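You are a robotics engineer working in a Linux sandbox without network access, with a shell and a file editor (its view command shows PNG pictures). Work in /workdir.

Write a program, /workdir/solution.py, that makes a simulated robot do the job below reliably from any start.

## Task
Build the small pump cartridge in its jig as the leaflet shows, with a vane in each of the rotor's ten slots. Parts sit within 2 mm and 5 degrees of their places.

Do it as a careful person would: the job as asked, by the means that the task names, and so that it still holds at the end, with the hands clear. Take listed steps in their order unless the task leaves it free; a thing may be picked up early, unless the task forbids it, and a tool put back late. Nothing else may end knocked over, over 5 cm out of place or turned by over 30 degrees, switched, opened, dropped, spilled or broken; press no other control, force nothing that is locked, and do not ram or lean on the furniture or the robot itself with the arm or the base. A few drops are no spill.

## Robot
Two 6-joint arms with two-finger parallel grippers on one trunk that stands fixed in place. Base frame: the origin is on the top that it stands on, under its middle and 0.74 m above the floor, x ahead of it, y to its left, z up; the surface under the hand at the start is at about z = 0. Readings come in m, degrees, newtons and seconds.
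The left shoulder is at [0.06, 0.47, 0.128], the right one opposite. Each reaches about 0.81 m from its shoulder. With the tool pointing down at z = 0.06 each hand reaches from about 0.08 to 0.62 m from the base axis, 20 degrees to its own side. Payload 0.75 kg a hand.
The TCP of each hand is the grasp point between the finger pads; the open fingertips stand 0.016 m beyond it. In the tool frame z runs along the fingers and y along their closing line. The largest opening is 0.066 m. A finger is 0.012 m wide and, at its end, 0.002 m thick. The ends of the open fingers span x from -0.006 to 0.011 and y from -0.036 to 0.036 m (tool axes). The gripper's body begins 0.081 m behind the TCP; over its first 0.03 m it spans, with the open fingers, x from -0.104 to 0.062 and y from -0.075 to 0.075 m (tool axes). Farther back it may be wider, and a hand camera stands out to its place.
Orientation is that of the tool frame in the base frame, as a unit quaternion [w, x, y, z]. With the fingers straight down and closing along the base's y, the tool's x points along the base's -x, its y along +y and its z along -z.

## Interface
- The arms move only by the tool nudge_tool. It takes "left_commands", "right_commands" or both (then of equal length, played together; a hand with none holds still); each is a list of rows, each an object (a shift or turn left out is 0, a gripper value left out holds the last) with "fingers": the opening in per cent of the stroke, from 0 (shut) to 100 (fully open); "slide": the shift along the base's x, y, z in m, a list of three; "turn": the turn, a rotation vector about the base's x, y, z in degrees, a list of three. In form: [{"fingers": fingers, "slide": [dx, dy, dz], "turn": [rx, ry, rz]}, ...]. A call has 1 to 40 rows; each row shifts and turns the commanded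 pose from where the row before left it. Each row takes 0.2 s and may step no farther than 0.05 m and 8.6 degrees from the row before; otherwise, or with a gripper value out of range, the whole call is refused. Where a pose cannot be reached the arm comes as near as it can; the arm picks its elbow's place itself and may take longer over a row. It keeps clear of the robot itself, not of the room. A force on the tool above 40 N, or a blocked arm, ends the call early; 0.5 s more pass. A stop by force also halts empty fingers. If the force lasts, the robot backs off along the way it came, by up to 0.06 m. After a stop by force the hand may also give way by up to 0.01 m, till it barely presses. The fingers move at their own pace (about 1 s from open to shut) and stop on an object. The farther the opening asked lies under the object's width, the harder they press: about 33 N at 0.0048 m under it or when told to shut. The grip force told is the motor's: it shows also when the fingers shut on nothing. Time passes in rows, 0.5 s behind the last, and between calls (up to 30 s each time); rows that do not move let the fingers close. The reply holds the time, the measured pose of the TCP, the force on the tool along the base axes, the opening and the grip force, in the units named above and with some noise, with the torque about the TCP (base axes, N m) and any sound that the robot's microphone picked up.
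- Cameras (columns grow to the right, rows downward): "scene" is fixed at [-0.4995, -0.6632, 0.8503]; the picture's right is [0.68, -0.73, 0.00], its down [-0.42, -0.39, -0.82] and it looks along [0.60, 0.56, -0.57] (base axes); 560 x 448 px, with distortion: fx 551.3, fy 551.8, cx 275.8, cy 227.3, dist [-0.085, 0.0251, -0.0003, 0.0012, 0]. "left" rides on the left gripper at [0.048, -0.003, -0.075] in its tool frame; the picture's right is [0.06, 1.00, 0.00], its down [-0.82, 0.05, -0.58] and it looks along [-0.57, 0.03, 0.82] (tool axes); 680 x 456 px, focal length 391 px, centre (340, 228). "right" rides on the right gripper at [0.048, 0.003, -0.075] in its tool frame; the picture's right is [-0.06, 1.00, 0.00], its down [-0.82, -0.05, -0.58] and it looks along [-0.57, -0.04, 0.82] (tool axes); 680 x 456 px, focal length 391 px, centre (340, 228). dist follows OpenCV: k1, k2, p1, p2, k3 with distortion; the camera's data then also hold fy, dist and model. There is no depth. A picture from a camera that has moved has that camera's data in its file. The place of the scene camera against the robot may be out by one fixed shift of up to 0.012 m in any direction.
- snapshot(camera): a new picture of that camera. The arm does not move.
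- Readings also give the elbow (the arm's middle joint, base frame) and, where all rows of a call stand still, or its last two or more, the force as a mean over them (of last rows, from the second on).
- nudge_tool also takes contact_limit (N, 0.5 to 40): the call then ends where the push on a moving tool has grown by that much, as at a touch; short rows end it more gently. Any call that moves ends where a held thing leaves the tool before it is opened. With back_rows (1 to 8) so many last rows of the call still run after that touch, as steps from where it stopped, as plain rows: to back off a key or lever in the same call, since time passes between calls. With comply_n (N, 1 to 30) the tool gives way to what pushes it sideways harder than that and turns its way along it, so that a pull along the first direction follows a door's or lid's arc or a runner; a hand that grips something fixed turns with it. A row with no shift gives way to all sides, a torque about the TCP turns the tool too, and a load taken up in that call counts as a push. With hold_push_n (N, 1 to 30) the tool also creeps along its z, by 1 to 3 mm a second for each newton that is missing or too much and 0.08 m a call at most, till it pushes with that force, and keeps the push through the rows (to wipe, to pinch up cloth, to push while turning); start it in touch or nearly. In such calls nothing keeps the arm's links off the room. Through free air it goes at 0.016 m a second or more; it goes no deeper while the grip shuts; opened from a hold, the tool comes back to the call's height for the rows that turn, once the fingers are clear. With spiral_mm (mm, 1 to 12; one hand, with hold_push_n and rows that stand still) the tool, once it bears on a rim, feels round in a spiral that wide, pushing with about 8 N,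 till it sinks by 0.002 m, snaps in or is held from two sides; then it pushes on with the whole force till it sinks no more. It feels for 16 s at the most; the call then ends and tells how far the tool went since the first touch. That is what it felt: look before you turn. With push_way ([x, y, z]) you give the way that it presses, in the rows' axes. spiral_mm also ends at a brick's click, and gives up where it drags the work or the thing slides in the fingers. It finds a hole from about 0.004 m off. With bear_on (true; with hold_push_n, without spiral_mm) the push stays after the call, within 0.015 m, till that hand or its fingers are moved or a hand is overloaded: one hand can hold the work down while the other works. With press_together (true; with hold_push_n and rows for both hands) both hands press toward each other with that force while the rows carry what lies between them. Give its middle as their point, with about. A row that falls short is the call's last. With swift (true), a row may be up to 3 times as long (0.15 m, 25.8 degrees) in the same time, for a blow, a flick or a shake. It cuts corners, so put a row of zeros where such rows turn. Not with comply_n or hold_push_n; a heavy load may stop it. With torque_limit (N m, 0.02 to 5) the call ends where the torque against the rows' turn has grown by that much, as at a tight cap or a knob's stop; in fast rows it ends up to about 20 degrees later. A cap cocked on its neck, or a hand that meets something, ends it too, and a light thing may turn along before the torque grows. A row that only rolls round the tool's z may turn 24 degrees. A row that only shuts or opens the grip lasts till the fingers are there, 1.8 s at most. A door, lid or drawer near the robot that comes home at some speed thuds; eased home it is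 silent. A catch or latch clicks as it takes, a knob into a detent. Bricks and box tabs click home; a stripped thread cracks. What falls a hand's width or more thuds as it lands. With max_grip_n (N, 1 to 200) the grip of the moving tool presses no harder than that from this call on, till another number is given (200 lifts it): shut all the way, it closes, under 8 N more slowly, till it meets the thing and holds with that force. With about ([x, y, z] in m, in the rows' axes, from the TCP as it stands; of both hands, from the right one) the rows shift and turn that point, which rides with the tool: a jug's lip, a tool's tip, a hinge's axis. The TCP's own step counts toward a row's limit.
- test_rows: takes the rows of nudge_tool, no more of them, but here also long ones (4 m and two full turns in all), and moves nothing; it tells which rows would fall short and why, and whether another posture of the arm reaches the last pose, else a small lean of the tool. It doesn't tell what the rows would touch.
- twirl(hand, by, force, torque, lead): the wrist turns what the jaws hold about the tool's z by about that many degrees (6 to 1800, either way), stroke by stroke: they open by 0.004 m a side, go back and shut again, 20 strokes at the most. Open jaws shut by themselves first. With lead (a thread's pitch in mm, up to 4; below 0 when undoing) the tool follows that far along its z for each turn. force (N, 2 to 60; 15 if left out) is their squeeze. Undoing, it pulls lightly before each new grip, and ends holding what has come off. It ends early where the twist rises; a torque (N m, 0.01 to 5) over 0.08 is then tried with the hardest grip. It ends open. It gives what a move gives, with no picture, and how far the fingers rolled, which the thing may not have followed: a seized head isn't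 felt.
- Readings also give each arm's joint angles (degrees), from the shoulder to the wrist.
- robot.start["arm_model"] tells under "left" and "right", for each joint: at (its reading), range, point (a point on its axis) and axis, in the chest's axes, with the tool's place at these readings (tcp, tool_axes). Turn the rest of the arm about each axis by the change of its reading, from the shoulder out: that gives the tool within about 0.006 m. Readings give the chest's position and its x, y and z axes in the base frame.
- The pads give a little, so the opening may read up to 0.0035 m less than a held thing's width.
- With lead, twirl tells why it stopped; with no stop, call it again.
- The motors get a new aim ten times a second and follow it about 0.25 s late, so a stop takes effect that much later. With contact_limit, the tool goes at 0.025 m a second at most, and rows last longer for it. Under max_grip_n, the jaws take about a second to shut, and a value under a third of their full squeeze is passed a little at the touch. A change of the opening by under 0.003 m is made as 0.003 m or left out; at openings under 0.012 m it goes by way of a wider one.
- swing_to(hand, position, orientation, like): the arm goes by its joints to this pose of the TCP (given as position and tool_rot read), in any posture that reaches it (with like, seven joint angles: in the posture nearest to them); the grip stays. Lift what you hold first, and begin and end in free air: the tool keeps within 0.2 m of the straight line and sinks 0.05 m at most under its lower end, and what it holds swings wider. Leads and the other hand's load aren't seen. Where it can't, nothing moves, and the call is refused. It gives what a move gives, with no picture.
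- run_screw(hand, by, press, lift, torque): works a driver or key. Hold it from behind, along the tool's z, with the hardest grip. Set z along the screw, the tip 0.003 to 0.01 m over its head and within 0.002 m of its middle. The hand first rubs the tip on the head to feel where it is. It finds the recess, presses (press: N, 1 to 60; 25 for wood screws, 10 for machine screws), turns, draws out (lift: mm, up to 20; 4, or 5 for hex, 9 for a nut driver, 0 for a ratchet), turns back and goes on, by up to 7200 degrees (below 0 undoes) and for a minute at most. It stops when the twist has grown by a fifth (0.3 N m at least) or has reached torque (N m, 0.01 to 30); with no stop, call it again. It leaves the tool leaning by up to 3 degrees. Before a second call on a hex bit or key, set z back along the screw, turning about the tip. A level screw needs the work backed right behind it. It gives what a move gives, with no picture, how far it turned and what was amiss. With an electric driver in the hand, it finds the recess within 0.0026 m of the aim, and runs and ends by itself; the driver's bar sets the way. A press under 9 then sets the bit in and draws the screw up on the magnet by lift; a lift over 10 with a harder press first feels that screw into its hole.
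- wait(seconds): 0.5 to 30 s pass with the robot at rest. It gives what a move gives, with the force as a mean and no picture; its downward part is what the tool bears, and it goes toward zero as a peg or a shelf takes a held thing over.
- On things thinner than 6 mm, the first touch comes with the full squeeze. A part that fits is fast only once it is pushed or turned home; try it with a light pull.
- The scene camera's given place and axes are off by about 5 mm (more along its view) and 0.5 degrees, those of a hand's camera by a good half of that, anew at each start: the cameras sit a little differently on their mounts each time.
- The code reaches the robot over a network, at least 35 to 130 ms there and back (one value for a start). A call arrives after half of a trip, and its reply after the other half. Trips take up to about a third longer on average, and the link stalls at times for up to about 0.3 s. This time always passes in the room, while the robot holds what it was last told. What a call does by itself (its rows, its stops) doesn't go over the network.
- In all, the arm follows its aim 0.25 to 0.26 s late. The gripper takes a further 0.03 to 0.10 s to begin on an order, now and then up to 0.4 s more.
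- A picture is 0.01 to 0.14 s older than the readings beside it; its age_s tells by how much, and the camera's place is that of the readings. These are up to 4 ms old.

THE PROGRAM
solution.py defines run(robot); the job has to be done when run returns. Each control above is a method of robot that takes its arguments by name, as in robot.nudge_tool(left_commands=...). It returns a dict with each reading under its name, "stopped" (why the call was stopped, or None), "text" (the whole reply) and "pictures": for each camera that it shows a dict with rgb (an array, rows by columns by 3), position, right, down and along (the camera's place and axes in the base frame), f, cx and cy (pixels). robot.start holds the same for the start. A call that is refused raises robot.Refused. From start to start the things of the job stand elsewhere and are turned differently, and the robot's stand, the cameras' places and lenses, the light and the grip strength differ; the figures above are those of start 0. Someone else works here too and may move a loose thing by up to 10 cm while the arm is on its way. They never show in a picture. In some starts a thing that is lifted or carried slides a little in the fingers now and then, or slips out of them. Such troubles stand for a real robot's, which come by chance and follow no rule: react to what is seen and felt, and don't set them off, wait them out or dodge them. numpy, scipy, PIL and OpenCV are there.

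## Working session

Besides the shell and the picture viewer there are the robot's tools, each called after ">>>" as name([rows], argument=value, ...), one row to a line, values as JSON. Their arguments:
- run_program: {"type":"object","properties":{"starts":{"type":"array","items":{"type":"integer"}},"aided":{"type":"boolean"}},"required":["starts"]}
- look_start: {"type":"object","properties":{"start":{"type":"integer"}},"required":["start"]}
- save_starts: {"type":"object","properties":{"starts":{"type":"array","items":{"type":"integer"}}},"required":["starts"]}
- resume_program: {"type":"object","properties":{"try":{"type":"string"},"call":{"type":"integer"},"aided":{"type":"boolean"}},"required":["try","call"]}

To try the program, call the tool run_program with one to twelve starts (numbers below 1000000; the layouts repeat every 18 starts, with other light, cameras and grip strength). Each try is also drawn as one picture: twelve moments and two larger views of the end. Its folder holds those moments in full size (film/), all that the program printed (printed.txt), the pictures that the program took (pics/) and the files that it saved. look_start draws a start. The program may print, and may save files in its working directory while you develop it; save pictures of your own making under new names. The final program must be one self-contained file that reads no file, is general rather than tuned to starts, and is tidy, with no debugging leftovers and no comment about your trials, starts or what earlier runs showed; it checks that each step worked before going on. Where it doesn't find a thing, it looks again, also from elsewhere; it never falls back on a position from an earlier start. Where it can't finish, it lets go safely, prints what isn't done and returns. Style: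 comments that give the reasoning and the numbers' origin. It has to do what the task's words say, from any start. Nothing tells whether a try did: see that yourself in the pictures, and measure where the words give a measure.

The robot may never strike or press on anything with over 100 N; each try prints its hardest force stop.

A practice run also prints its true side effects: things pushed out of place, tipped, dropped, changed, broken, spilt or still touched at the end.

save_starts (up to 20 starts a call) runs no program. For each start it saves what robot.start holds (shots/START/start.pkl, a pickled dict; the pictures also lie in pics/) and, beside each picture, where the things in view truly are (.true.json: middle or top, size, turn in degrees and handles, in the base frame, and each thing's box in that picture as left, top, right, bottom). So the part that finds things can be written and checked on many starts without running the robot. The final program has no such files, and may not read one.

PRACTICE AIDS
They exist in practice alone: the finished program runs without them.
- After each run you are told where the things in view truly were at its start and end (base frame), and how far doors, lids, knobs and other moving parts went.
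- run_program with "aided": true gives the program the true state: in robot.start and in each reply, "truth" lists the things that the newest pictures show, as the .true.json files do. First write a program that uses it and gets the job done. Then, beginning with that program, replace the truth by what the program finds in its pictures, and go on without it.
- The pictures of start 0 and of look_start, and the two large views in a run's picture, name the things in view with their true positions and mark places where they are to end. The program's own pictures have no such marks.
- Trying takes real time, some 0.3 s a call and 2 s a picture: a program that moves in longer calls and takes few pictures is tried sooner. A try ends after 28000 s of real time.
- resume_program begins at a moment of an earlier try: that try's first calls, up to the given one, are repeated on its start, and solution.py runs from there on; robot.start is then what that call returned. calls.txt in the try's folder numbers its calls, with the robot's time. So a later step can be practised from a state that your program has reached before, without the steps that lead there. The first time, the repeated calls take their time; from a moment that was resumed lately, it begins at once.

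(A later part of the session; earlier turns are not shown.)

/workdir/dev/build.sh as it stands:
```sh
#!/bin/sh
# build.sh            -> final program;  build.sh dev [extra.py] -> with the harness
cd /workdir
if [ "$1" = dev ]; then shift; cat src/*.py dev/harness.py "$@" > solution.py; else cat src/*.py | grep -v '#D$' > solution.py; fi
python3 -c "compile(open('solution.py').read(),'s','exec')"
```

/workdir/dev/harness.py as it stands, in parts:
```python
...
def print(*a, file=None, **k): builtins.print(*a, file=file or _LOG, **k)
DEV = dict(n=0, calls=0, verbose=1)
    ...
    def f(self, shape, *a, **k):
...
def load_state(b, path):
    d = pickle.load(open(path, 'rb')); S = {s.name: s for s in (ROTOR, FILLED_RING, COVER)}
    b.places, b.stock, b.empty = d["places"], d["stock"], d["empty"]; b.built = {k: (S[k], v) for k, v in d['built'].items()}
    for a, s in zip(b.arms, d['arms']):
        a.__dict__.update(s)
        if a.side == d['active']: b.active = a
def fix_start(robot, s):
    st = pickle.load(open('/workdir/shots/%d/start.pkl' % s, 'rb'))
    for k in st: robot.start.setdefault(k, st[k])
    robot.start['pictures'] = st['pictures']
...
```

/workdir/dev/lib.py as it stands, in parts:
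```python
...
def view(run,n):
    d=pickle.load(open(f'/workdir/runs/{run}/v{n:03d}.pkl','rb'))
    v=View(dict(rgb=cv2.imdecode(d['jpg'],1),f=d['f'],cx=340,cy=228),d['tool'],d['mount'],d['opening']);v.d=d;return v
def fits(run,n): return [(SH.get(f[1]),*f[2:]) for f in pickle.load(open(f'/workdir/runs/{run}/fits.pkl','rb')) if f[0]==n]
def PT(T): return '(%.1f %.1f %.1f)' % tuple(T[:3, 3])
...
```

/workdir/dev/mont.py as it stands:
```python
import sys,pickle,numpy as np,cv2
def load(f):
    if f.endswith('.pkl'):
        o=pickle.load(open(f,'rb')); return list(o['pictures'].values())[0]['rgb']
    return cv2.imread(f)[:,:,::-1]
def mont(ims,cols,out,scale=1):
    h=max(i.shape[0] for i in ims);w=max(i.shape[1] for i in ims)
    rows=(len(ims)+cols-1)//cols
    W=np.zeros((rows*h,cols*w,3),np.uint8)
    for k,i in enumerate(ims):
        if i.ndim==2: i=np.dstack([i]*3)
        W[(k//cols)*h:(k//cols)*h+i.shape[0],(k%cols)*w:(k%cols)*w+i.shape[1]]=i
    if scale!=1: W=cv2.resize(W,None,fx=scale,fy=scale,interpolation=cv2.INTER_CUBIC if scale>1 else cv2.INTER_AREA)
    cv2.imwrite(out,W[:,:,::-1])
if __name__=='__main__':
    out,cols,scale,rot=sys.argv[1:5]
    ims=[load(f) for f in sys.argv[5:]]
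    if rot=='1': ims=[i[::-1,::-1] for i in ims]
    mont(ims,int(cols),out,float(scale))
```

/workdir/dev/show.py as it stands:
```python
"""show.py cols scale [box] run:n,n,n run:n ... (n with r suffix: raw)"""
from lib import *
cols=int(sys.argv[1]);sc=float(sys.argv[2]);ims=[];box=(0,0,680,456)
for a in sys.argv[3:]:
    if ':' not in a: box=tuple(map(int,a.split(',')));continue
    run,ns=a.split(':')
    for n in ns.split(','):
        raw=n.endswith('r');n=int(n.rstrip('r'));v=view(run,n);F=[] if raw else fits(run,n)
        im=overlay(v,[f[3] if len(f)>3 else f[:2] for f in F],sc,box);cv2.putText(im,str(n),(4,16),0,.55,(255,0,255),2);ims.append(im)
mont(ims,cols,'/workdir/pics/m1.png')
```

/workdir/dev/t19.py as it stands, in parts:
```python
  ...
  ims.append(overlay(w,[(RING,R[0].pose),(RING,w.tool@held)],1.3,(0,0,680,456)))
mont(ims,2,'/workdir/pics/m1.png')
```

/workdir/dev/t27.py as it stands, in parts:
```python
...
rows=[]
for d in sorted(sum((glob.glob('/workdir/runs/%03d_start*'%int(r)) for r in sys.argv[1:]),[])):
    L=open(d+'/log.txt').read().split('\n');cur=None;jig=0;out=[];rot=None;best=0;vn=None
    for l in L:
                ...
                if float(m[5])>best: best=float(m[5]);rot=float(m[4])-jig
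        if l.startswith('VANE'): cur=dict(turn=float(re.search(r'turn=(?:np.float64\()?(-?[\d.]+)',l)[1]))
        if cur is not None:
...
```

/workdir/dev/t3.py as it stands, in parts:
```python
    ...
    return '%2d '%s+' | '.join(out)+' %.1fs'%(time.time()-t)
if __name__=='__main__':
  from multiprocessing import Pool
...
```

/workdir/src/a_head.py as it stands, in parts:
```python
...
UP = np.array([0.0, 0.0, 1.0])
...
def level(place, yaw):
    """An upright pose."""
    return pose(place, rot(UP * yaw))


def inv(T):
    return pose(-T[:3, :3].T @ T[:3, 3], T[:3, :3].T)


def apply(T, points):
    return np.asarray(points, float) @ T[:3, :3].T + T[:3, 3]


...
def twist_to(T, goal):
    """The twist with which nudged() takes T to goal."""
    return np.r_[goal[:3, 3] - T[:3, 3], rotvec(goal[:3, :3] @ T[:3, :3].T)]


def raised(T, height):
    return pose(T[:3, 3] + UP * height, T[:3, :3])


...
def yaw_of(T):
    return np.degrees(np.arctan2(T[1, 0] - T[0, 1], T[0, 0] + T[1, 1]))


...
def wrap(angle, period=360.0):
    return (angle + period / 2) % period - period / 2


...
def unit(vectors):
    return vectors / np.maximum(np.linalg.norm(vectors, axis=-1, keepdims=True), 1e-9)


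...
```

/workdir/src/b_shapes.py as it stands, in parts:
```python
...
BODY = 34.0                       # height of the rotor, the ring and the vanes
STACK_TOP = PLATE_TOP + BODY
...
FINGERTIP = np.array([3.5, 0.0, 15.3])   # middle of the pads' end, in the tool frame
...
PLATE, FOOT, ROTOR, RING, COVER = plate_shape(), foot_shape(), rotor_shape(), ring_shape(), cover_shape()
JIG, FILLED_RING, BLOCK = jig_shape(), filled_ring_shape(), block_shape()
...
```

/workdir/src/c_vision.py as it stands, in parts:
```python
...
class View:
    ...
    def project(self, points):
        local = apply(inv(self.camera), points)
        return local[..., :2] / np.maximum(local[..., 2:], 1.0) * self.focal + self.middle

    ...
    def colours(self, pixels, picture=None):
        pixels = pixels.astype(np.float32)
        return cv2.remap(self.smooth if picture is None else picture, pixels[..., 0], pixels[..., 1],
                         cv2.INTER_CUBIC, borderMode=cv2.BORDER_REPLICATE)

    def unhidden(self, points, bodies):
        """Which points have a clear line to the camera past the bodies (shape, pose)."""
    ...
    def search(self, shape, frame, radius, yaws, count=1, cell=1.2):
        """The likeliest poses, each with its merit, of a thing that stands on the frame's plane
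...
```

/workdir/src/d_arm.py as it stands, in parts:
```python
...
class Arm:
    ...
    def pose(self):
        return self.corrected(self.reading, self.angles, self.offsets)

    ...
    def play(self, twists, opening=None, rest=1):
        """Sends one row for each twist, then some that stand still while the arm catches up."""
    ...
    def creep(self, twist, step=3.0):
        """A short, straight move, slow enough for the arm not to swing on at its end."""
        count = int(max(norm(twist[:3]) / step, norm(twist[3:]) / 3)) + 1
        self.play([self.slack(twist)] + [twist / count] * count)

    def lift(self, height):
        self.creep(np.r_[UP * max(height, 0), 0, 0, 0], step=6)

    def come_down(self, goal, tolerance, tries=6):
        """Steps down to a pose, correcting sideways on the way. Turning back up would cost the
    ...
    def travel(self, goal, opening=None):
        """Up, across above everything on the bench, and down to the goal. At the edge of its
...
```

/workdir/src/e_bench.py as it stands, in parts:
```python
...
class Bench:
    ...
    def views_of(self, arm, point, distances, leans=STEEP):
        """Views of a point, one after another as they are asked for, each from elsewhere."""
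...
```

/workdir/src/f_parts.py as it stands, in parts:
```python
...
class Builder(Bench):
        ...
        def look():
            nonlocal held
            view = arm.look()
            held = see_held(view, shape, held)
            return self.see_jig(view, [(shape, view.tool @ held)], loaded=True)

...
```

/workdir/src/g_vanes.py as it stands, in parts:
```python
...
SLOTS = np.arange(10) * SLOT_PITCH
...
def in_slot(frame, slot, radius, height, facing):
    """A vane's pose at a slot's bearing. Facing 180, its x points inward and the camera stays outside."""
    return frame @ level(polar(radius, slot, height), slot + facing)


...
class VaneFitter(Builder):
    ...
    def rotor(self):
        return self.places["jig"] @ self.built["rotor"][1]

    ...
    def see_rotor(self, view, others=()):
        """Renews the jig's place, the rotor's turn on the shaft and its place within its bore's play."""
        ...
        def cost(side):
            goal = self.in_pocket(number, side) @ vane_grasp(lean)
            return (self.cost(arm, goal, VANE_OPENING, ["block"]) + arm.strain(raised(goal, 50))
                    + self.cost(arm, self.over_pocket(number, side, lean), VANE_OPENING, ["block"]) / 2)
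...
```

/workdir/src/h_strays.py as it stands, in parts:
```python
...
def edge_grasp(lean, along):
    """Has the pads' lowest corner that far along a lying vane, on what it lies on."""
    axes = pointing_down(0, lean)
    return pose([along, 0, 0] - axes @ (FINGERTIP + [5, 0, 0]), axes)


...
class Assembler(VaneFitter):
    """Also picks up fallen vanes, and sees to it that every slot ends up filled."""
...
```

```bash
cd /workdir/dev && cat > t28.py <<'E'
"""vane radii from the last count_slots views"""
from lib import *
import re,glob
ims=[]
for d in sorted(sum((glob.glob('/workdir/runs/%03d_start*'%int(r)) for r in sys.argv[1:]),[])):
    run=d.split('/')[-1];L=open(d+'/log.txt').read().split('\n')
    if 'EMPTY 0' not in L: continue
    i=L.index('EMPTY 0');ns=sorted({int(m[1]) for l in L[:i] for m in [re.match(r' v(\d+) fit rotor',l)] if m})[-2:]
    res=[]
    for n in ns:
        v=view(run,n);F=fits(run,n);R=max([f for f in F if f[0] is ROTOR],key=lambda f:f[2])[1];J=[f for f in F if f[0] is JIG][-1][1]
        x,y=np.meshgrid(np.arange(-38,38,.25),np.arange(38,-38,-.25))
        fr=R@level((0,0,0),-yaw_of(inv(J)@R))
        im=np.clip(v.colours(v.project(apply(fr,np.dstack([x,y,x*0+34]))),v.rgb),0,255).astype(np.uint8)[:,:,::-1].copy()
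        if n==ns[0]:
            cv2.putText(im,run[-3:],(4,16),0,.6,(255,0,255),2);ims.append(im)
mont([i[:,:,::-1] for i in ims],4,'/workdir/pics/m1.png')
E
python3 t28.py 42; grep -n 'def mont' -A6 lib.py mont.py | head -20
```

```text
mont.py:6:def mont(ims,cols,out,scale=1):
mont.py-7-    h=max(i.shape[0] for i in ims);w=max(i.shape[1] for i in ims)
mont.py-8-    rows=(len(ims)+cols-1)//cols
mont.py-9-    W=np.zeros((rows*h,cols*w,3),np.uint8)
mont.py-10-    for k,i in enumerate(ims):
mont.py-11-        if i.ndim==2: i=np.dstack([i]*3)
mont.py-12-        W[(k//cols)*h:(k//cols)*h+i.shape[0],(k%cols)*w:(k%cols)*w+i.shape[1]]=i
```

View /workdir/pics/m1.png

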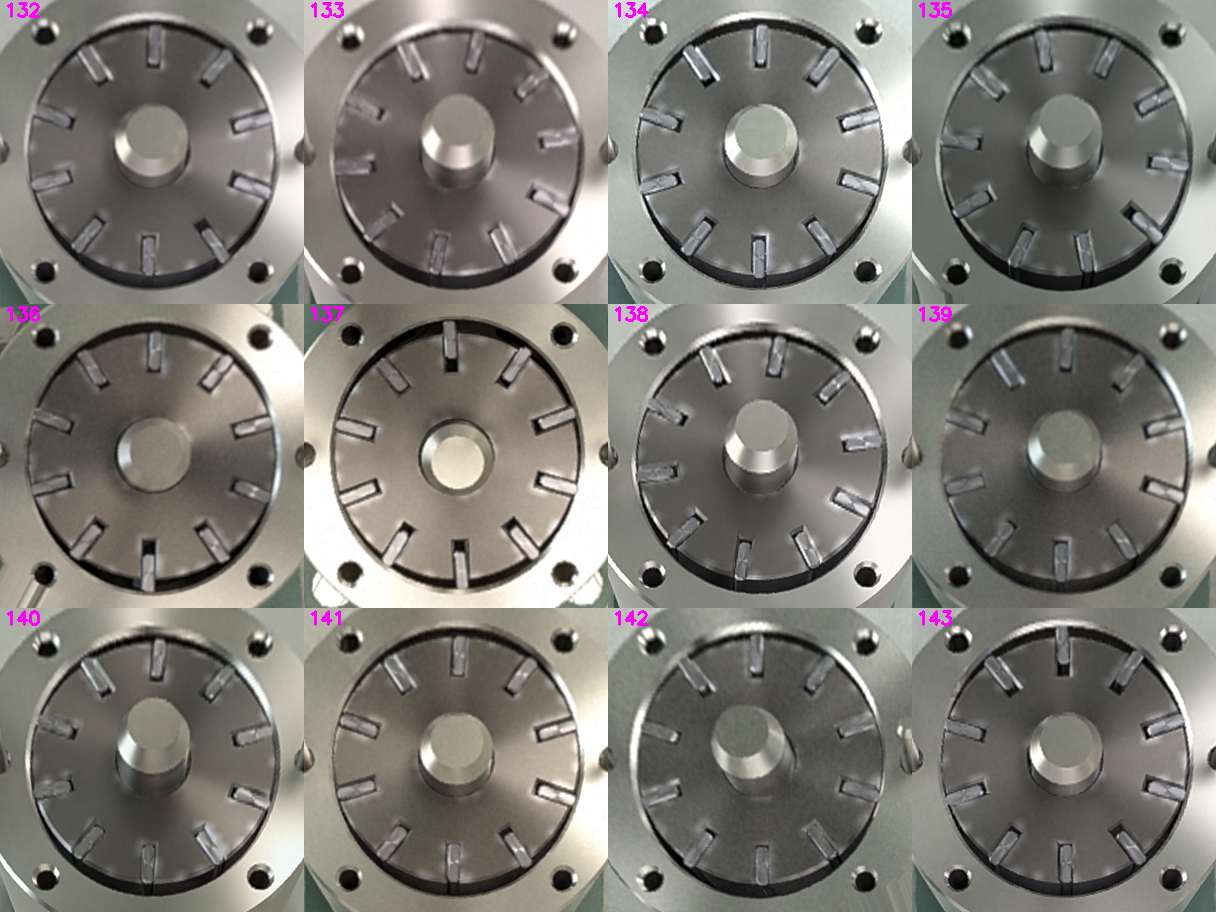

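```bash
cd /workdir/dev && cat > t29.py <<'E'
"""vane radii over time"""
from lib import *
import re,glob
def radius(v,R,slot):
    r=np.arange(18,38,.1)
    P_=apply(R@level((0,0,0),slot),[[[x,y,34] for x in r] for y in (-.7,0,.7)])
    if not v.unhidden(P_[1,::10][2:-3],[(PLATE,R@pose(-UP*32))]).all(): return None
    b=v.colours(v.project(P_)).mean((0,2))
    g=np.gradient(b)
    c=np.arange(25,30.5,.1)
    sc=np.interp(c-4.7,r,g)-np.interp(c+4.7,r,g)
    return c[sc.argmax()]
if __name__=='__main__':
  for d in sorted(sum((glob.glob('/workdir/runs/%s'%r) for r in sys.argv[1:]),[])):
    run=d.split('/')[-1];L=open(d+'/log.txt').read().split('\n');print(run)
    AF=pickle.load(open(d+'/fits.pkl','rb'))
    filled=[];cur=None;n=None;done=set()
    for l in L:
        if l.startswith('VANE'): cur=float(re.search(r'slot=(?:np.float64\()?(-?[\d.]+)',l)[1]);info=l[l.index('lean'):].replace('np.float64','')[:8]
        if l.startswith('turned'): last=l
        m=re.match(r' v(\d+) fit rotor',l)
        if m: n=int(m[1])
        if l.startswith('   slot') and n not in done and (cur is not None or len(filled)==10):
            done.add(n)
            if cur is not None: filled.append(cur)
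            v=view(run,n);R=max([f for f in AF if f[0]==n and f[1]=='rotor'],key=lambda f:f[3])[2];J=[f for f in AF if f[0]==n and f[1]=='jig'][-1][2]
            rs=[radius(v,R,s) for s in filled]
            print('%3d'%n,'%4d'%wrap(filled[-1]+yaw_of(inv(J)@R)),' '.join('  - ' if r is None else '%.1f'%r for r in rs).ljust(50),(info+last[6:]) if cur is not None else '')
            cur=None
E
python3 t29.py 042_start13[267] 042_start14[13]
```

```text
042_start132
 41  -54 26.3                                               lean=-22 [-0.5  -0.26 -0.52  1.71 -0.15 -0.43] [2.7 0.9 4. ]
 44  -54 26.2 26.0                                          lean=-22 [-1.13  0.23 -0.21  1.9  -0.21 -0.43] [ -6.  -13.5  -0.3]
 47  -54 27.7 26.3 28.0                                     lean=-22 [-2.21 -0.1   0.14  1.59  0.01 -0.49] [ -5.4 -10.1   1.1]
 50  -54   -  27.4 26.5   -                                 lean=-22 [ 0.28 -0.19 -0.7   1.78 -0.27 -0.19] [-3.7 -8.1  2.4]
 53  -53   -    -  27.3 26.2 25.9                           lean=-22 [ 0.19  0.23 -1.27  1.65  0.14 -0.32] [ -6.6 -12.2  -1.6]
 56  -57 26.4   -    -  26.7 25.7 28.2                      lean=-22 [ 0.28  0.5  -1.    1.8   0.03 -0.26] [ -6.4 -11.3  -0.6]
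 59  -54   -  26.3   -  26.2 26.9 26.4 26.5                 lean=-22 [-0.04  0.41  0.03  1.69 -0.65 -0.1 ] [-2.9 -4.8  2.1]
 62  -54 26.7   -  27.6   -    -  26.9 26.1 27.6            lean=-22 [-0.86  0.09 -0.52  1.72 -0.19 -0.24] [ -6.8 -13.   -0.6]
 65  -56 26.6   -    -  26.7   -    -  26.7 26.4   -        lean=-22 [-0.07  0.51 -1.99  1.93 -0.26 -0.56] [-3.9 -8.3  0.4]
 68  -90 26.4 26.0 26.3   -  26.1   -  26.6 26.7 28.2 26.2  lean=-28 [-0.   -0.61 -3.15  0.28  0.39  0.03] [ -4.4 -10.6   3.1]
 69  -92 26.5 26.4 26.8 26.7 27.0 27.0 26.1 26.5 28.0 26.2  
 70  -91 26.8 26.2 26.6 26.6 26.9 26.7 26.3 26.4 28.4 26.3  
042_start136
 48  -50 26.1                                               lean=-22 [ 0.48 -2.9  -2.8  -2.02  1.04 -0.48] [-2.2 -5.3  2.3]
 51  -54 26.3 27.7                                          lean=-22 [-0.05 -0.21 -4.67 -1.15  1.09  0.26] [-6.  -9.2  0. ]
 54  -54 27.4 26.5   -                                      lean=-22 [ 0.6  -0.79 -2.34 -1.34  0.76 -0.17] [-5.5 -9.3 -1. ]
 57  -56 26.2 25.0 26.2 27.0                                lean=-22 [ 0.19 -0.12 -2.89 -1.28  0.78  0.03] [-6.  -8.8 -1. ]
 60  -53   -    -  25.0 26.5 25.8                           lean=-22 [ 0.73 -1.41 -2.03 -1.61  0.93 -0.43] [-6.  -9.3 -0.8]
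 63  -53 26.3   -    -  27.3 26.1 26.4                      lean=-22 [ 1.   -1.05 -1.73 -1.56  0.63  0.04] [ -5.6 -11.2   0.7]
 66  -53   -  26.3   -  26.3 27.3 26.2 26.0                 lean=-22 [-0.14 -1.56 -3.21 -1.47  1.25 -0.59] [ -5.4 -10.   -0.4]
 69  -55 28.2   -  26.6   -    -  26.3 26.1   -             lean=-22 [ 0.6  -0.81 -2.56 -1.13  0.8  -0.06] [-5.1 -9.7 -0.7]
 72  -55 27.3 28.3   -  26.4   -    -  26.7 26.2 27.0       lean=-22 [-0.32 -1.08 -3.41 -1.69  1.11  0.14] [ -5.8 -10.4   0. ]
 75  -91 27.0 27.4   -    -  26.8   -    -  26.5 27.0 28.8  lean=-22 [-1.33  0.23 -3.55  0.36  0.29 -0.27] [-2.3 -6.1 -0.8]
 76  -91 27.1 26.8 26.7 27.0 26.5 26.9 26.3 27.8 27.1 29.0  
 77  -90 26.8 26.7 26.7 26.7 26.5 26.5 26.4 26.7 27.0 28.9  
042_start137
 36  156 26.1                                               lean=-8, [ 1.11  0.13  0.53  1.31 -3.03  0.32] [-6.1 11.1 -0.6]
 39  151 26.2 25.7                                          lean=-8, [ 1.79  1.92  3.38  1.95 -3.84 -0.19] [-8.5 12.7  1.3]
 42  154 27.4 26.6 27.1                                     lean=0,  [ 0.44  1.67  1.43  2.21 -3.62 -0.13] [-6.9  7.8 -0.5]
 45  154 27.7 27.3 26.9 27.2                                lean=-8, [ 1.6   0.94  2.32  1.93 -3.79 -0.38] [-8.4 10.9 -0.8]
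 48  151   -    -  27.0 26.4 26.7                           lean=0,  [ 0.69  2.63 -0.73  3.02 -2.78  0.37] [-6.7  8.7  0.1]
 52  153 27.5 27.8 28.0 27.2 26.7 26.8                      lean=-15 [ 1.48  1.33  3.11  2.41 -3.86 -0.47] [-10.4  13.6   0. ]
 56  153   -  28.0   -  28.1 27.7 26.9 28.2                 lean=-8, [ 1.11  1.58  3.38  2.21 -4.01 -0.07] [-8.1 10.3 -0.4]
 59  152 26.2   -  27.2   -  28.5 27.7 27.2 26.6            lean=-8, [ 1.43  1.92  2.81  2.04 -3.79 -0.05] [-9.4 12.5 -0.2]
 78   56 27.6 27.1 27.1   -  27.3   -  26.4 26.2 28.3       lean=-22 [-0.49 -1.55  0.61 -2.92 -0.92  0.4 ] [-6.   9.4  4.2]
 81   92 27.4   -    -  28.5   -    -  26.6 26.7 28.2   -   lean=-15 [-0.13 -0.24 -2.78 -0.3   0.18  0.32] [-4.7  8.1 -0.2]
 82   93 26.9 26.3 27.6 28.3 27.3 26.3 26.5 26.1 27.4 29.2  
 83   93 26.9 27.7 27.6 28.6 27.5 26.5 26.6 26.3 27.7 29.0  
042_start141
 41  -55 27.7                                               lean=-22 [-1.76 -0.07 -1.66  2.33  0.9   0.26] [ -7.4 -13.4   0.4]
 44  -53 26.3 27.7                                          lean=-22 [-1.48  0.36  0.31  2.65  0.96  0.04] [ -5.8 -12.6  -0.5]
 47  -56 26.9 26.3 27.1                                     lean=-22 [-0.39  0.95 -0.53  2.35  0.81 -0.22] [ -5.3 -10.8  -0.4]
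 50  -55   -  27.0 26.3   -                                 lean=-15 [-1.92  0.16 -1.95  2.34  1.36 -0.22] [ -7.1 -14.1  -2.2]
 53  -54   -    -  27.0 26.3 27.9                           lean=-8, [-1.4   0.23 -0.37  2.32  1.07 -0.46] [ -7.5 -17.3  -0.8]
 56  -54 26.4   -    -  27.0 25.9 27.4                      lean=-15 [-1.19  0.68 -0.77  2.61  0.97 -0.55] [ -6.4 -11.8  -0.5]
 59  -55   -  25.6   -    -  26.7 26.3 26.6                 lean=-8, [-1.41  0.79 -0.83  2.41  1.08 -0.21] [ -6.6 -14.8  -0.8]
 62  -54   -    -  26.4   -    -  26.9 26.2 27.7            lean=-15 [-2.31  0.44 -1.03  2.23  0.98 -0.24] [ -5.6 -12.8  -1.4]
 65  -54 26.3 26.0   -  26.0   -  26.8 27.2 26.3   -        lean=-22 [-2.53  0.98  0.29  2.75  1.1  -0.74] [ -6.2 -13.2   0.5]
 68  -91 26.1 25.8 25.7   -  26.7   -    -  26.9 27.5 25.8  lean=-22 [ 0.11  0.1  -2.38  0.39  0.3  -0.26] [ -5.  -11.5  -0.1]
 69  -91 26.3 26.2 25.9 26.4 26.2 27.0 26.4 26.6 27.3 25.7  
 70  -90 26.4 26.1 25.9 26.1 26.1 26.9 26.4 26.4 27.6 26.1  
042_start143
 41 -123 27.8                                               lean=-15 [ 1.27 -0.85  5.08 -2.23 -1.36  0.53] [ -4.7 -12.3  -1.6]
 44 -125 27.1 26.7                                          lean=-15 [ 0.79 -0.33  4.94 -2.18 -1.48  0.23] [ -6.6 -16.   -1.5]
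 47 -124 27.1 27.0 26.7                                     lean=-8, [ 0.57 -1.33  5.22 -2.55 -1.19 -0.08] [ -5.8 -14.9  -2.9]
 50 -125 28.0 26.7 27.2 28.3                                lean=-8, [ 1.28 -0.47  8.2  -2.98 -1.75  0.31] [ -4.9 -14.2  -0.9]
 53 -122   -  27.6 26.8 27.0 26.1                           lean=-8, [ 1.43 -1.76  7.45 -2.64 -1.65  0.41] [ -4.7 -13.5  -3.9]
 56 -125 28.0   -  27.7 26.6 27.2 27.0                      lean=-15 [ 2.45 -1.14  3.75 -2.29 -1.58  0.4 ] [ -6.2 -12.5  -3.3]
 59 -124   -  28.1   -    -  26.8 27.2 28.0                 lean=-8, [ 0.84 -1.77  3.99 -2.59 -1.24 -0.02] [ -4.7 -10.6  -1.4]
 62 -124 26.5   -  27.9   -  27.8 27.0 27.5   -             lean=-15 [ 1.29 -0.23  5.06 -2.66 -1.37  0.28] [ -4.8 -12.8  -2.8]
 65 -125 27.9 26.8   -  28.3   -  27.3 26.7 27.1 27.2       lean=-15 [ 1.41 -0.1   4.37 -2.38 -1.75 -0.01] [ -5.  -12.8  -3.2]
 68  -88 27.7 26.8   -    -  28.8   -  26.3 26.7 26.5 26.0  lean=-22 [ 0.92  0.02 -3.62  0.33 -0.15 -0.01] [-4.3 -9.4 -1. ]
 69  -89 27.5 26.6 26.6 28.1 30.3 27.2 26.6 26.5 26.7 25.9  
 70  -88 27.8 26.5 26.5 27.8 28.4 27.2 26.5 26.6 26.9 26.4  
```

```bash
cd /workdir/dev && cat > x14h.py <<'E'
def vane_radius(v,R,slot):
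    r=np.arange(18,38,.1)
    P_=apply(R@level((0,0,0),slot),[[[x,y,34] for x in r] for y in (-.7,0,.7)])
    if not v.unhidden(P_[1,::10][2:-3],[(PLATE,R@pose(-UP*32))]).all(): return np.nan
    b=v.colours(v.project(P_)).mean((0,2))
    g=np.gradient(b)
    c=np.arange(25,30.5,.1)
    sc=np.interp(c-4.7,r,g)-np.interp(c+4.7,r,g)
    return c[sc.argmax()]
def measure(b,tag):
    arm=b.active
    for view in b.views_of(arm, apply(arm.jig, UP * STACK_TOP), (150,)):
        if b.see_rotor(view):
            print('RADII',tag,view.n,'due %.1f'%b.turn_due,' '.join('%d:%.1f'%(wrap(s+b.turned),vane_radius(view,b.rotor,s)) for s in SLOTS))
def nearest(b,there): return min(SLOTS,key=lambda s:abs(wrap(s+b.turned-there)))
E
cat > x14.py <<'E'
S=137
def stroke(b,there,r0,r1,lean,facing,push,opening=0.0):
    arm=b.active;slot=nearest(b,there)
    def at(r): return in_slot(b.rotor,slot,r,BODY,facing)@edge_grasp(lean,0)
    print('STROKE',there,r0,r1,lean,facing,push,'cost',b.cost(arm,at(r0),0,['jig']))
    if b.cost(arm,at(r0),0,['jig'])>150: return
    arm.travel(raised(at(r0),25),opening);arm.come_down(raised(at(r0),12),1.5)
    b.see_rotor(arm.look())
    arm.come_down(raised(at(r0),3),0.6)
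    arm.creep(twist_to(arm.pose,raised(at(r0),-push)),step=1.5)
    def rep(): print('  at',np.round(apply(inv(b.rotor@level(UP*BODY,slot)),apply(arm.pose,FINGERTIP+[5,0,0])),1),arm.force)
    rep();arm.look()
    for i in range(3):
        arm.creep(twist_to(arm.pose,at(r1))*[1,1,0,0,0,0]*(0.6 if i==0 else 1),step=1.0);rep()
    arm.look()
    arm.lift(30)
    measure(b,'after')
def run(robot):
    try:
        fix_start(robot,S);DEV['verbose']=0
        b=Assembler(robot);load_state(b,'/workdir/runs/042_start%d/vaned.pkl'%S);b.active.play([])
        measure(b,'start')
        stroke(b,90,33,28,-22,180,7)
        stroke(b,90,33,28,-22,180,14)
        stroke(b,90,36,26,-22,180,10)
        stroke(b,-90,33,28,-22,0,7)
        stroke(b,-90,36,26,-22,0,12)
        stroke(b,90,24,30,-22,180,10)
        stroke(b,126,24,30,-22,180,10)
    except Exception: print(traceback.format_exc())
E
cd ..; sh dev/build.sh dev dev/x14h.py dev/x14.py
```

```text
(no output)
```

>>> resume_program(try="042_start137", call=586, aided=true)

```text
start 137: the program ran to its end; ended at 1056 s after 61 calls; force stops 1, the hardest at 40 N; side effects: vc rotor is still touched; picture: runs/045_start137/film.png
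truly, at the start (base frame, m): slotted rotor middle [0.195, 0.345, 0.017], turned -82.0 degrees; small cam ring middle [0.302, 0.509, 0.017], turned 72.0 degrees; inlet cover middle [0.417, 0.143, 0.014], turned 173.0 degrees; vane block middle [0.235, -0.015, 0.008], turned -93.0 degrees; outlet plate middle [0.27, 0.15, 0.041], turned -90.0 degrees; leaflet middle [0.586, 0.065, 0.133], turned -89.0 degrees
truly, at the end (base frame, m): slotted rotor middle [0.27, 0.15, 0.049], turned 159.0 degrees; small cam ring middle [0.27, 0.15, 0.049], turned -91.0 degrees; inlet cover middle [0.417, 0.143, 0.014], turned 173.0 degrees; small vane middle [0.269, 0.121, 0.049], turned 90.0 degrees; small vane middle [0.256, 0.172, 0.049], turned -57.0 degrees; small vane middle [0.287, 0.171, 0.049], turned 51.0 degrees; outlet plate middle [0.27, 0.15, 0.041], turned -91.0 degrees; vane block middle [0.234, -0.005, 0.008], turned -92.0 degrees; leaflet middle [0.586, 0.065, 0.133], turned -89.0 degrees; box of nitrile gloves middle [0.62, -0.38, 0.033], turned -98.0 degrees
```

```bash
cd /workdir && cat runs/045_start137/log.txt | cut -c1-220; cd dev; python3 show.py 3 2 220,40,460,260 045_start137:3r,4r,7r,8r,11r,12r
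```

```text
RADII start 1 due -3.2 -86:28.5 -50:27.7 -14:26.9 21:26.9 57:27.7 93:28.8 129:26.2 165:26.6 -158:26.6 -122:27.6
STROKE 90 33 28 -22 180 7 cost 5.17209276820521
  at [28.8 -0.3 -0.2] [-0.4  1.8 18.3]
  at [28.8 -0.6 -0.2] [-2.6  7.1 16.2]
  at [28.8 -0.7 -0.2] [-8.3 10.5 13.8]
  at [28.8 -0.7 -0.2] [-8.8 11.5 13.7]
RADII after 5 due -3.1 -86:28.6 -50:27.2 -14:26.2 21:27.0 57:27.8 93:28.1 129:26.3 165:26.7 -158:26.6 -122:27.5
STROKE 90 33 28 -22 180 14 cost 2.306455443314566
  at [28.5 -0.6 -0.3] [-7.8 14.1 33.9]
  at [28.4 -0.6 -0.4] [-9.3 15.7 28.8]
  at [28.5 -0.8 -0.4] [-12.3  17.   26.1]
  at [28.4 -0.8 -0.5] [-13.4  21.3  27.9]
RADII after 9 due -0.6 -89:28.3 -53:27.2 -17:26.2 18:26.8 54:27.6 90:26.0 126:26.2 162:26.7 -161:26.6 -125:27.6
STROKE 90 36 26 -22 180 10 cost 2.2401618204905036
  at [31.9 -0.4 -2.3] [-0.3  2.9 19.4]
  at [31.8 -0.7 -2.4] [-10.4  15.7  15.9]
  at [31.9 -1.6 -2.2] [-14.6  25.5  22. ]
 !! t1056.4 left stopped in row 2 (left hand): the force on the tool passed its limit at 40 N (the readings are from after the stop); the commanded pose is now the measured one {} (273.2 188.6 83.7)
Traceback (most recent call last):
  File "solution.py", line 2085, in run
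    stroke(b,90,36,26,-22,180,10)
    ~~~~~~^^^^^^^^^^^^^^^^^^^^^^^
  File "solution.py", line 2074, in stroke
    arm.creep(twist_to(arm.pose,at(r1))*[1,1,0,0,0,0]*(0.6 if i==0 else 1),step=1.0);rep()
    ~~~~~~~~~^^^^^^^^^^^^^^^^^^^^^^^^^^^^^^^^^^^^^^^^^^^^^^^^^^^^^^^^^^^^^^^^^^^^^^^
  File "solution.py", line 703, in creep
    self.play([self.slack(twist)] + [twist / count] * count)
    ~~~~~~~~~^^^^^^^^^^^^^^^^^^^^^^^^^^^^^^^^^^^^^^^^^^^^^^^
  File "solution.py", line 2044, in _drop_play
    return _play2(self, twists, opening, rest)
  File "solution.py", line 2008, in _dev_play
    return _play(self, twists, opening, rest)
  File "solution.py", line 680, in play
    raise Halt(self.halted)
<run_path>.Halt: stopped in row 2 (left hand): the force on the tool passed its limit at 40 N (the readings are from after the stop); the commanded pose is now the measured one
Traceback (most recent call last):
  File "/workdir/dev/show.py", line 8, in <module>
    raw=n.endswith('r');n=int(n.rstrip('r'));v=view(run,n);F=[] if raw else fits(run,n)
                                               ~~~~^^^^^^^
  File "/workdir/dev/lib.py", line 23, in view
    d=pickle.load(open(f'/workdir/runs/{run}/v{n:03d}.pkl','rb'))
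                  ~~~~^^^^^^^^^^^^^^^^^^^^^^^^^^^^^^^^^^^^^^^^^^
FileNotFoundError: [Errno 2] No such file or directory: '/workdir/runs/045_start137/v012.pkl'
```

View /workdir/pics/m1.png

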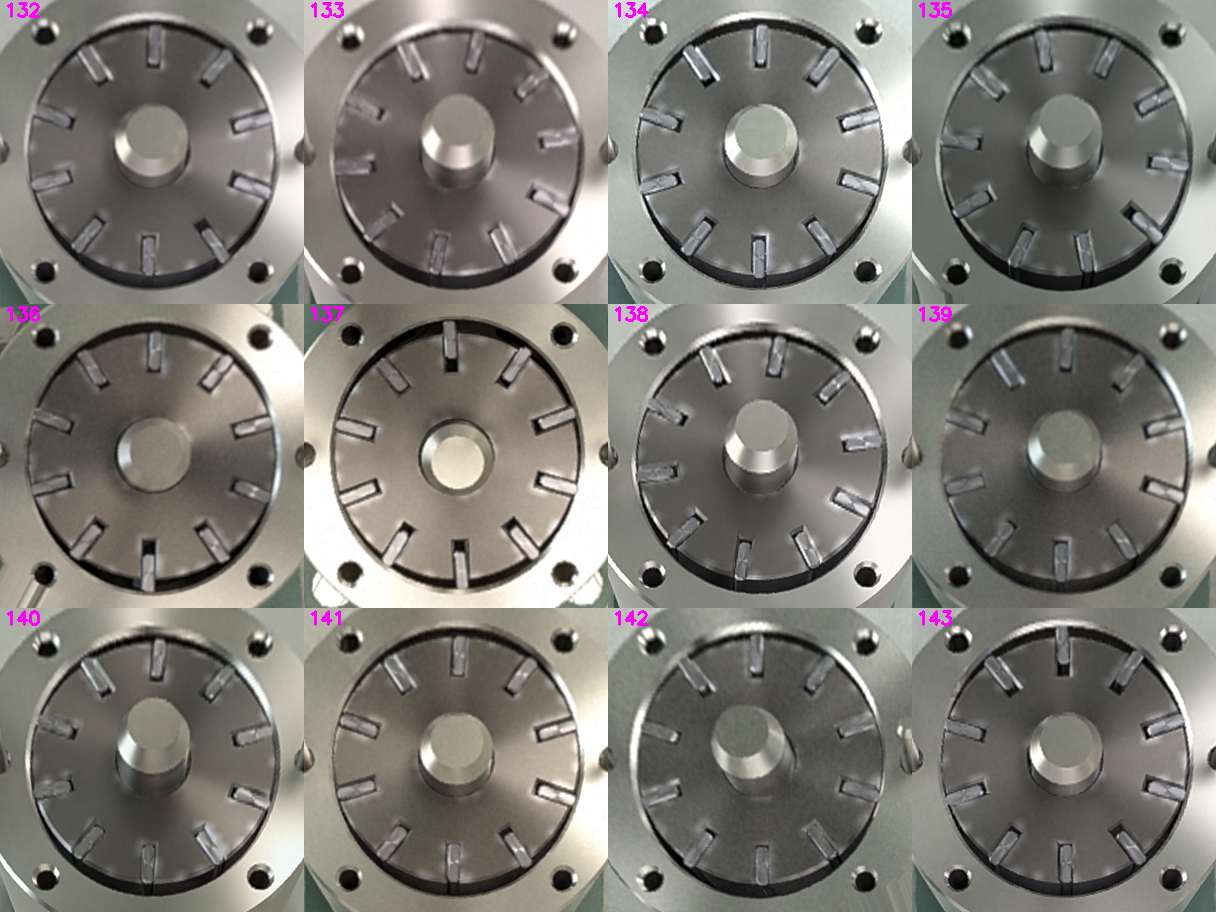

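```bash
cd /workdir && sed -n 5,50p runs/045_start137/moves.txt | cut -c1-150; cd dev; python3 show.py 3 2 220,40,460,260 045_start137:2r,3r,4r,7r,8r,11r
```

```text
5 t973.5 l (273.2 152.9 133.4) F[ 6. -8.  1.] w65.6 g0 sent 0   
6 t982.3 l (272.5 190.9 152.0) F[ 5. -6.  0.] w0.0 g18 sent 44 [   3.3   38.4  -21.6  -14.7  -65.3 -162.1] op0.0 
7 t983.9 l (271.8 191.8 117.3) F[-0.  0.  2.] w0.0 g17 
8 t986.0 l (268.1 187.8 102.6) F[ 1. -0.  3.] w0.0 g17 sent 7 [ -3.2  -3.5 -15.5  -1.7  -1.5  -0. ]  
9 t987.4 l (271.1 189.5 97.4) F[ 0. -1.  3.] w0.0 g17 sent 3 [ 4.2  3.1 -4.6  0.3 -0.2  0.8]  
10 t988.2 l (271.0 189.6 97.3) F[1. 0. 3.] w0.0 g18 sent 0   
11 t990.0 l (269.6 189.9 90.7) F[1. 1. 4.] w0.0 g17 sent 4 [-1.9 -0.5 -7.8  0.9  0.5  0.6]  
12 t991.3 l (270.4 188.6 87.2) F[ 1. -2.  3.] w0.0 g18 sent 3 [ 1.2  0.2 -2.8 -0.6  0.  -0.4]  
13 t992.5 l (269.7 191.1 86.8) F[ 3. -4. -3.] w0.0 g17 sent 2 [-0.4 -1.   8.2 -0.3 -0.8 -0.2]  
14 t993.6 l (270.5 188.3 87.5) F[ 3. -3.  1.] w0.0 g17 sent 2 [-0.  -1.3 -2.8 -0.3 -0.2 -0.2]  
15 t994.8 l (269.9 189.7 88.0) F[-0. -0. -4.] w0.0 g18 sent 2 [ 2.5 -0.3  4.7  0.1 -0.   0.4]  
16 t997.2 l (270.7 186.1 84.6) F[-0.  2. 18.] w0.0 g17 sent 8 [ -2.4   2.8 -20.2   0.7   0.9   0.2]  
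17 t997.9 l (270.7 186.1 84.6) F[-1.  2. 18.] w0.0 g17 sent 0   
18 t999.2 l (271.0 186.0 84.5) F[-3.  7. 16.] w0.0 g17 sent 2 [ 1.6 -4.4  3.7 -0.4 -0.3  0.3]  
19 t1000.5 l (271.1 186.0 84.5) F[-8. 10. 14.] w0.0 g17 sent 3 [ 0.5 -1.7  0.8 -0.  -0.1  0.2]  
20 t1001.9 l (271.1 186.0 84.6) F[-9. 12. 14.] w0.0 g18 sent 3 [-0.3 -1.  -0.1  0.  -0.   0. ]  
21 t1002.7 l (271.2 185.9 84.6) F[-8. 12. 13.] w0.0 g17 sent 0   
22 t1004.9 l (269.1 186.3 107.1) F[ 1. -1. -6.] w0.0 g17 sent 7 [-1.1  0.5 37.9 -0.6 -0.6 -0.3]  
23 t1008.5 l (277.5 160.0 144.5) F[ 1. -1.  4.] w65.6 g0 sent 14 [ -5.  -24.1  17.6  29.5  -7.9 -36.8] op66.0 
24 t1009.3 l (277.5 160.1 144.2) F[ 1. -0.  3.] w65.6 g0 sent 0   
25 t1012.6 l (270.2 188.9 111.8) F[ 1. -1.  4.] w0.0 g25 sent 12 [  3.2  29.9 -26.1 -27.7   8.4  36.2] op0.0 
26 t1014.4 l (268.9 188.7 100.4) F[ 0. -1.  4.] w0.0 g25 sent 5 [  0.6   0.2 -10.6  -0.4   0.1  -0.2]  
27 t1015.8 l (271.5 190.3 97.5) F[ 0. -0.  2.] w0.0 g25 sent 3 [ 1.9  1.2 -3.6  0.4 -0.2  0.7]  
28 t1017.0 l (270.9 189.6 96.0) F[-0.  2.  2.] w0.0 g26 sent 2 [-0.9 -3.8  2.  -0.6  0.  -0.6]  
29 t1017.7 l (270.9 189.6 95.9) F[-1.  2.  2.] w0.0 g25 sent 0   
30 t1019.5 l (269.6 189.0 89.8) F[ 0. -1.  4.] w0.0 g26 sent 4 [-0.7  2.8 -9.3  0.2  0.4  0.2]  
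31 t1020.8 l (270.7 191.1 86.1) F[-1.  1.  1.] w0.0 g25 sent 2 [ 1.   1.2 -2.7  0.4 -0.2  0.6]  
32 t1022.0 l (271.0 189.6 87.0) F[-5.  5.  0.] w0.0 g26 sent 2 [ 2.5 -5.1  4.  -0.8 -0.7 -0.7]  
33 t1025.1 l (271.3 185.9 84.2) F[-8. 14. 34.] w0.0 g25 sent 12 [ -2.8   3.4 -20.3   0.3   0.7   0. ]  
34 t1025.9 l (271.4 185.9 84.2) F[-8. 13. 32.] w0.0 g25 sent 0   
35 t1027.1 l (271.4 185.9 84.1) F[-9. 16. 29.] w0.0 g25 sent 2 [ 0.6 -2.7  2.  -0.3 -0.2  0. ]  
36 t1028.5 l (271.5 185.9 84.1) F[-12.  17.  26.] w0.0 g25 sent 3 [ 0.9 -2.5  1.9 -0.2 -0.2  0. ]  
37 t1029.8 l (271.5 185.8 84.0) F[-13.  21.  28.] w0.0 g25 sent 3 [-0.4 -1.1  0.2  0.  -0.1  0. ]  
38 t1030.6 l (271.6 185.8 83.9) F[-11.  21.  29.] w0.0 g25 sent 0   
39 t1032.8 l (269.8 187.4 100.7) F[ 1.  0. -5.] w0.0 g26 sent 7 [-0.9  0.6 38.  -0.5 -0.7 -0.4]  
40 t1036.7 l (276.6 160.5 143.0) F[ 1. -0.  4.] w66.0 g0 sent 15 [ -6.3 -25.2  23.6  29.2  -8.2 -35.8] op66.0 
41 t1037.4 l (276.5 160.6 142.8) F[0. 0. 3.] w66.0 g0 sent 0   
42 t1040.8 l (270.8 191.8 110.8) F[ 1. -1.  5.] w0.0 g23 sent 12 [  6.   32.6 -24.5 -27.6   8.2  33.8] op0.0 
43 t1042.6 l (271.4 191.0 102.1) F[ 0. -1.  5.] w0.0 g23 sent 5 [ 1.4  0.7 -9.7 -0.5  0.2  0.3]  
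44 t1044.0 l (271.6 192.2 98.5) F[ 1. -1.  4.] w0.0 g23 sent 3 [ 0.7  1.3 -3.2 -0.  -0.   0. ]  
45 t1044.7 l (271.5 192.3 98.4) F[ 1. -0.  4.] w0.0 g23 sent 0   
46 t1046.5 l (272.1 193.0 90.8) F[ 1. -1.  4.] w0.0 g23 sent 4 [ 0.1  0.6 -8.   0.6  0.5  0.2]  
47 t1047.6 l (271.3 192.9 87.6) F[-1.  0.  2.] w0.0 g23 sent 2 [-0.4 -0.3 -2.9  0.1  0.2 -0.1]  
48 t1050.4 l (272.0 189.2 82.7) F[-0.  3. 19.] w0.0 g23 sent 10 [ -1.   -0.8 -12.7   0.1  -0.1  -0.2]  
49 t1051.2 l (272.0 189.2 82.7) F[-2.  3. 19.] w0.0 g23 sent 0   
50 t1053.0 l (272.3 189.0 82.6) F[-10.  16.  16.] w0.0 g23 sent 5 [ 3.7 -7.3  4.6 -0.5 -0.6  0.4]  
```

View /workdir/pics/m1.png

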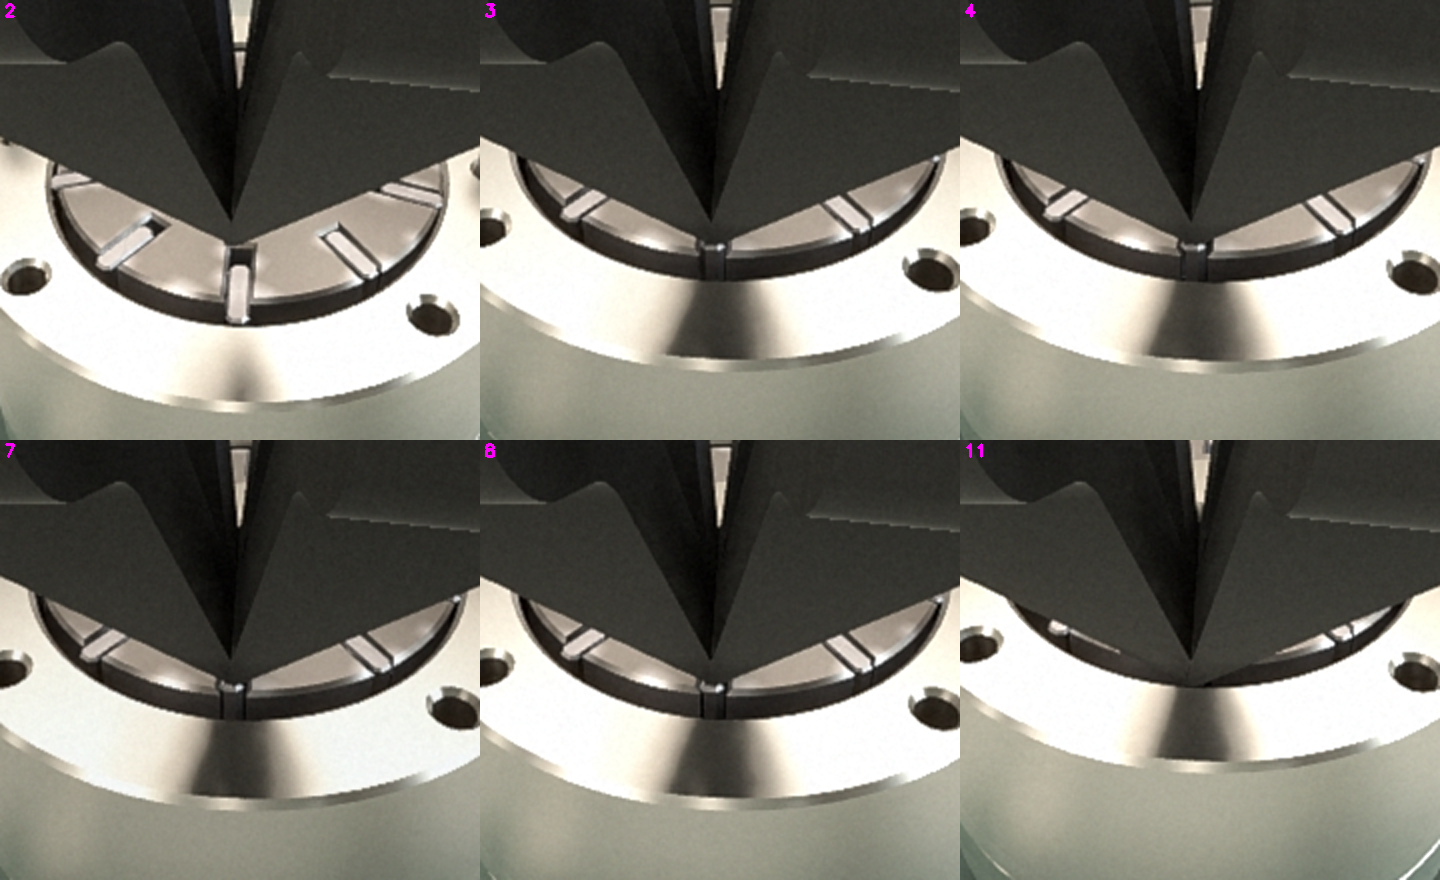

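```bash
cd /workdir/dev && cat > x14.py <<'E'
S=137
def stroke(b,there,r0,r1,lean,facing,force,dwell=0,wiggle=0):
    arm=b.active;slot=nearest(b,there)
    def at(r): return in_slot(b.rotor,slot,r,BODY,facing)@edge_grasp(lean,0)
    print('STROKE',there,r0,r1,lean,facing,force,dwell,wiggle,'cost %.0f'%b.cost(arm,at(r0),0,['jig']))
    if b.cost(arm,at(r0),0,['jig'])>150: return
    arm.travel(raised(at(r0),25),0.0);arm.come_down(raised(at(r0),12),1.5)
    b.see_rotor(arm.look())
    def rep(t): print('  ',t,np.round(apply(inv(b.rotor@level(UP*BODY,slot)),apply(arm.pose,FINGERTIP+[5,0,0])),1),arm.force)
    try:
        arm.come_down(raised(at(r0),2),0.6);rep('hover')
        arm.creep(twist_to(arm.pose,raised(at(r0),-2)),step=1.5);rep('touch')
        way=(at(r1)-at(r0))[:3,3]
        arm.play([np.r_[way/5,0,0,0]]*5);rep('drag')
        for i in range(5):
            if arm.force[2]>force-2: break
            arm.play([np.r_[-UP*(force-arm.force[2])/3,0,0,0]]);rep('press')
        side=np.r_[np.cross(UP,unit(way)),0,0,0]*wiggle
        if wiggle:
            for k in (1,-2,2,-2,1): arm.play([side*k/4]*4);rep('wig')
        if dwell: arm.play([],rest=int(dwell*5));rep('dwell')
    except Halt as e: print('HALT')
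    arm.lift(35)
    measure(b,'after')
def run(robot):
    try:
        fix_start(robot,S);DEV['verbose']=0
        b=Assembler(robot);load_state(b,'/workdir/runs/042_start%d/vaned.pkl'%S);b.active.play([])
        measure(b,'start')
        stroke(b,90,34,28,-22,180,14,3)
        stroke(b,90,34,28,-22,180,14,0,5)
        stroke(b,-90,33.5,28,-22,0,14,3)
        stroke(b,-90,33.5,28,-22,0,14,0,5)
        stroke(b,90,22.5,28,-22,180,20,6)
        stroke(b,90,34,28,-22,180,20,6)
    except Exception: print(traceback.format_exc())
E
cd ..; sh dev/build.sh dev dev/x14h.py dev/x14.py
```

```text
(no output)
```

>>> resume_program(try="042_start137", call=586, aided=true)

```text
start 137: the program ran to its end; ended at 1165 s after 126 calls; force stops 0; side effects: none; picture: runs/046_start137/film.png
truly, at the start (base frame, m): slotted rotor middle [0.195, 0.345, 0.017], turned -82.0 degrees; small cam ring middle [0.302, 0.509, 0.017], turned 72.0 degrees; inlet cover middle [0.417, 0.143, 0.014], turned 173.0 degrees; vane block middle [0.235, -0.015, 0.008], turned -93.0 degrees; outlet plate middle [0.27, 0.15, 0.041], turned -90.0 degrees; leaflet middle [0.586, 0.065, 0.133], turned -89.0 degrees
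truly, at the end (base frame, m): slotted rotor middle [0.27, 0.15, 0.049], turned 162.0 degrees; small cam ring middle [0.27, 0.15, 0.049], turned -91.0 degrees; inlet cover middle [0.417, 0.143, 0.014], turned 173.0 degrees; small vane middle [0.287, 0.128, 0.049], turned 128.0 degrees; small vane middle [0.254, 0.127, 0.049], turned 55.0 degrees; small vane middle [0.245, 0.141, 0.049], turned -161.0 degrees; small vane middle [0.244, 0.158, 0.049], turned 163.0 degrees; small vane middle [0.27, 0.177, 0.049], turned 90.0 degrees; small vane middle [0.296, 0.158, 0.049], turned -162.0 degrees; small vane middle [0.296, 0.142, 0.049], turned 162.0 degrees; small vane middle [0.271, 0.121, 0.049], turned 91.0 degrees; small vane middle [0.255, 0.171, 0.049], turned -53.0 degrees; small vane middle [0.286, 0.172, 0.049], turned 54.0 degrees; outlet plate middle [0.27, 0.15, 0.041], turned -91.0 degrees; vane block middle [0.234, -0.005, 0.008], turned -92.0 degrees; leaflet middle [0.586, 0.065, 0.133], turned -89.0 degrees
```

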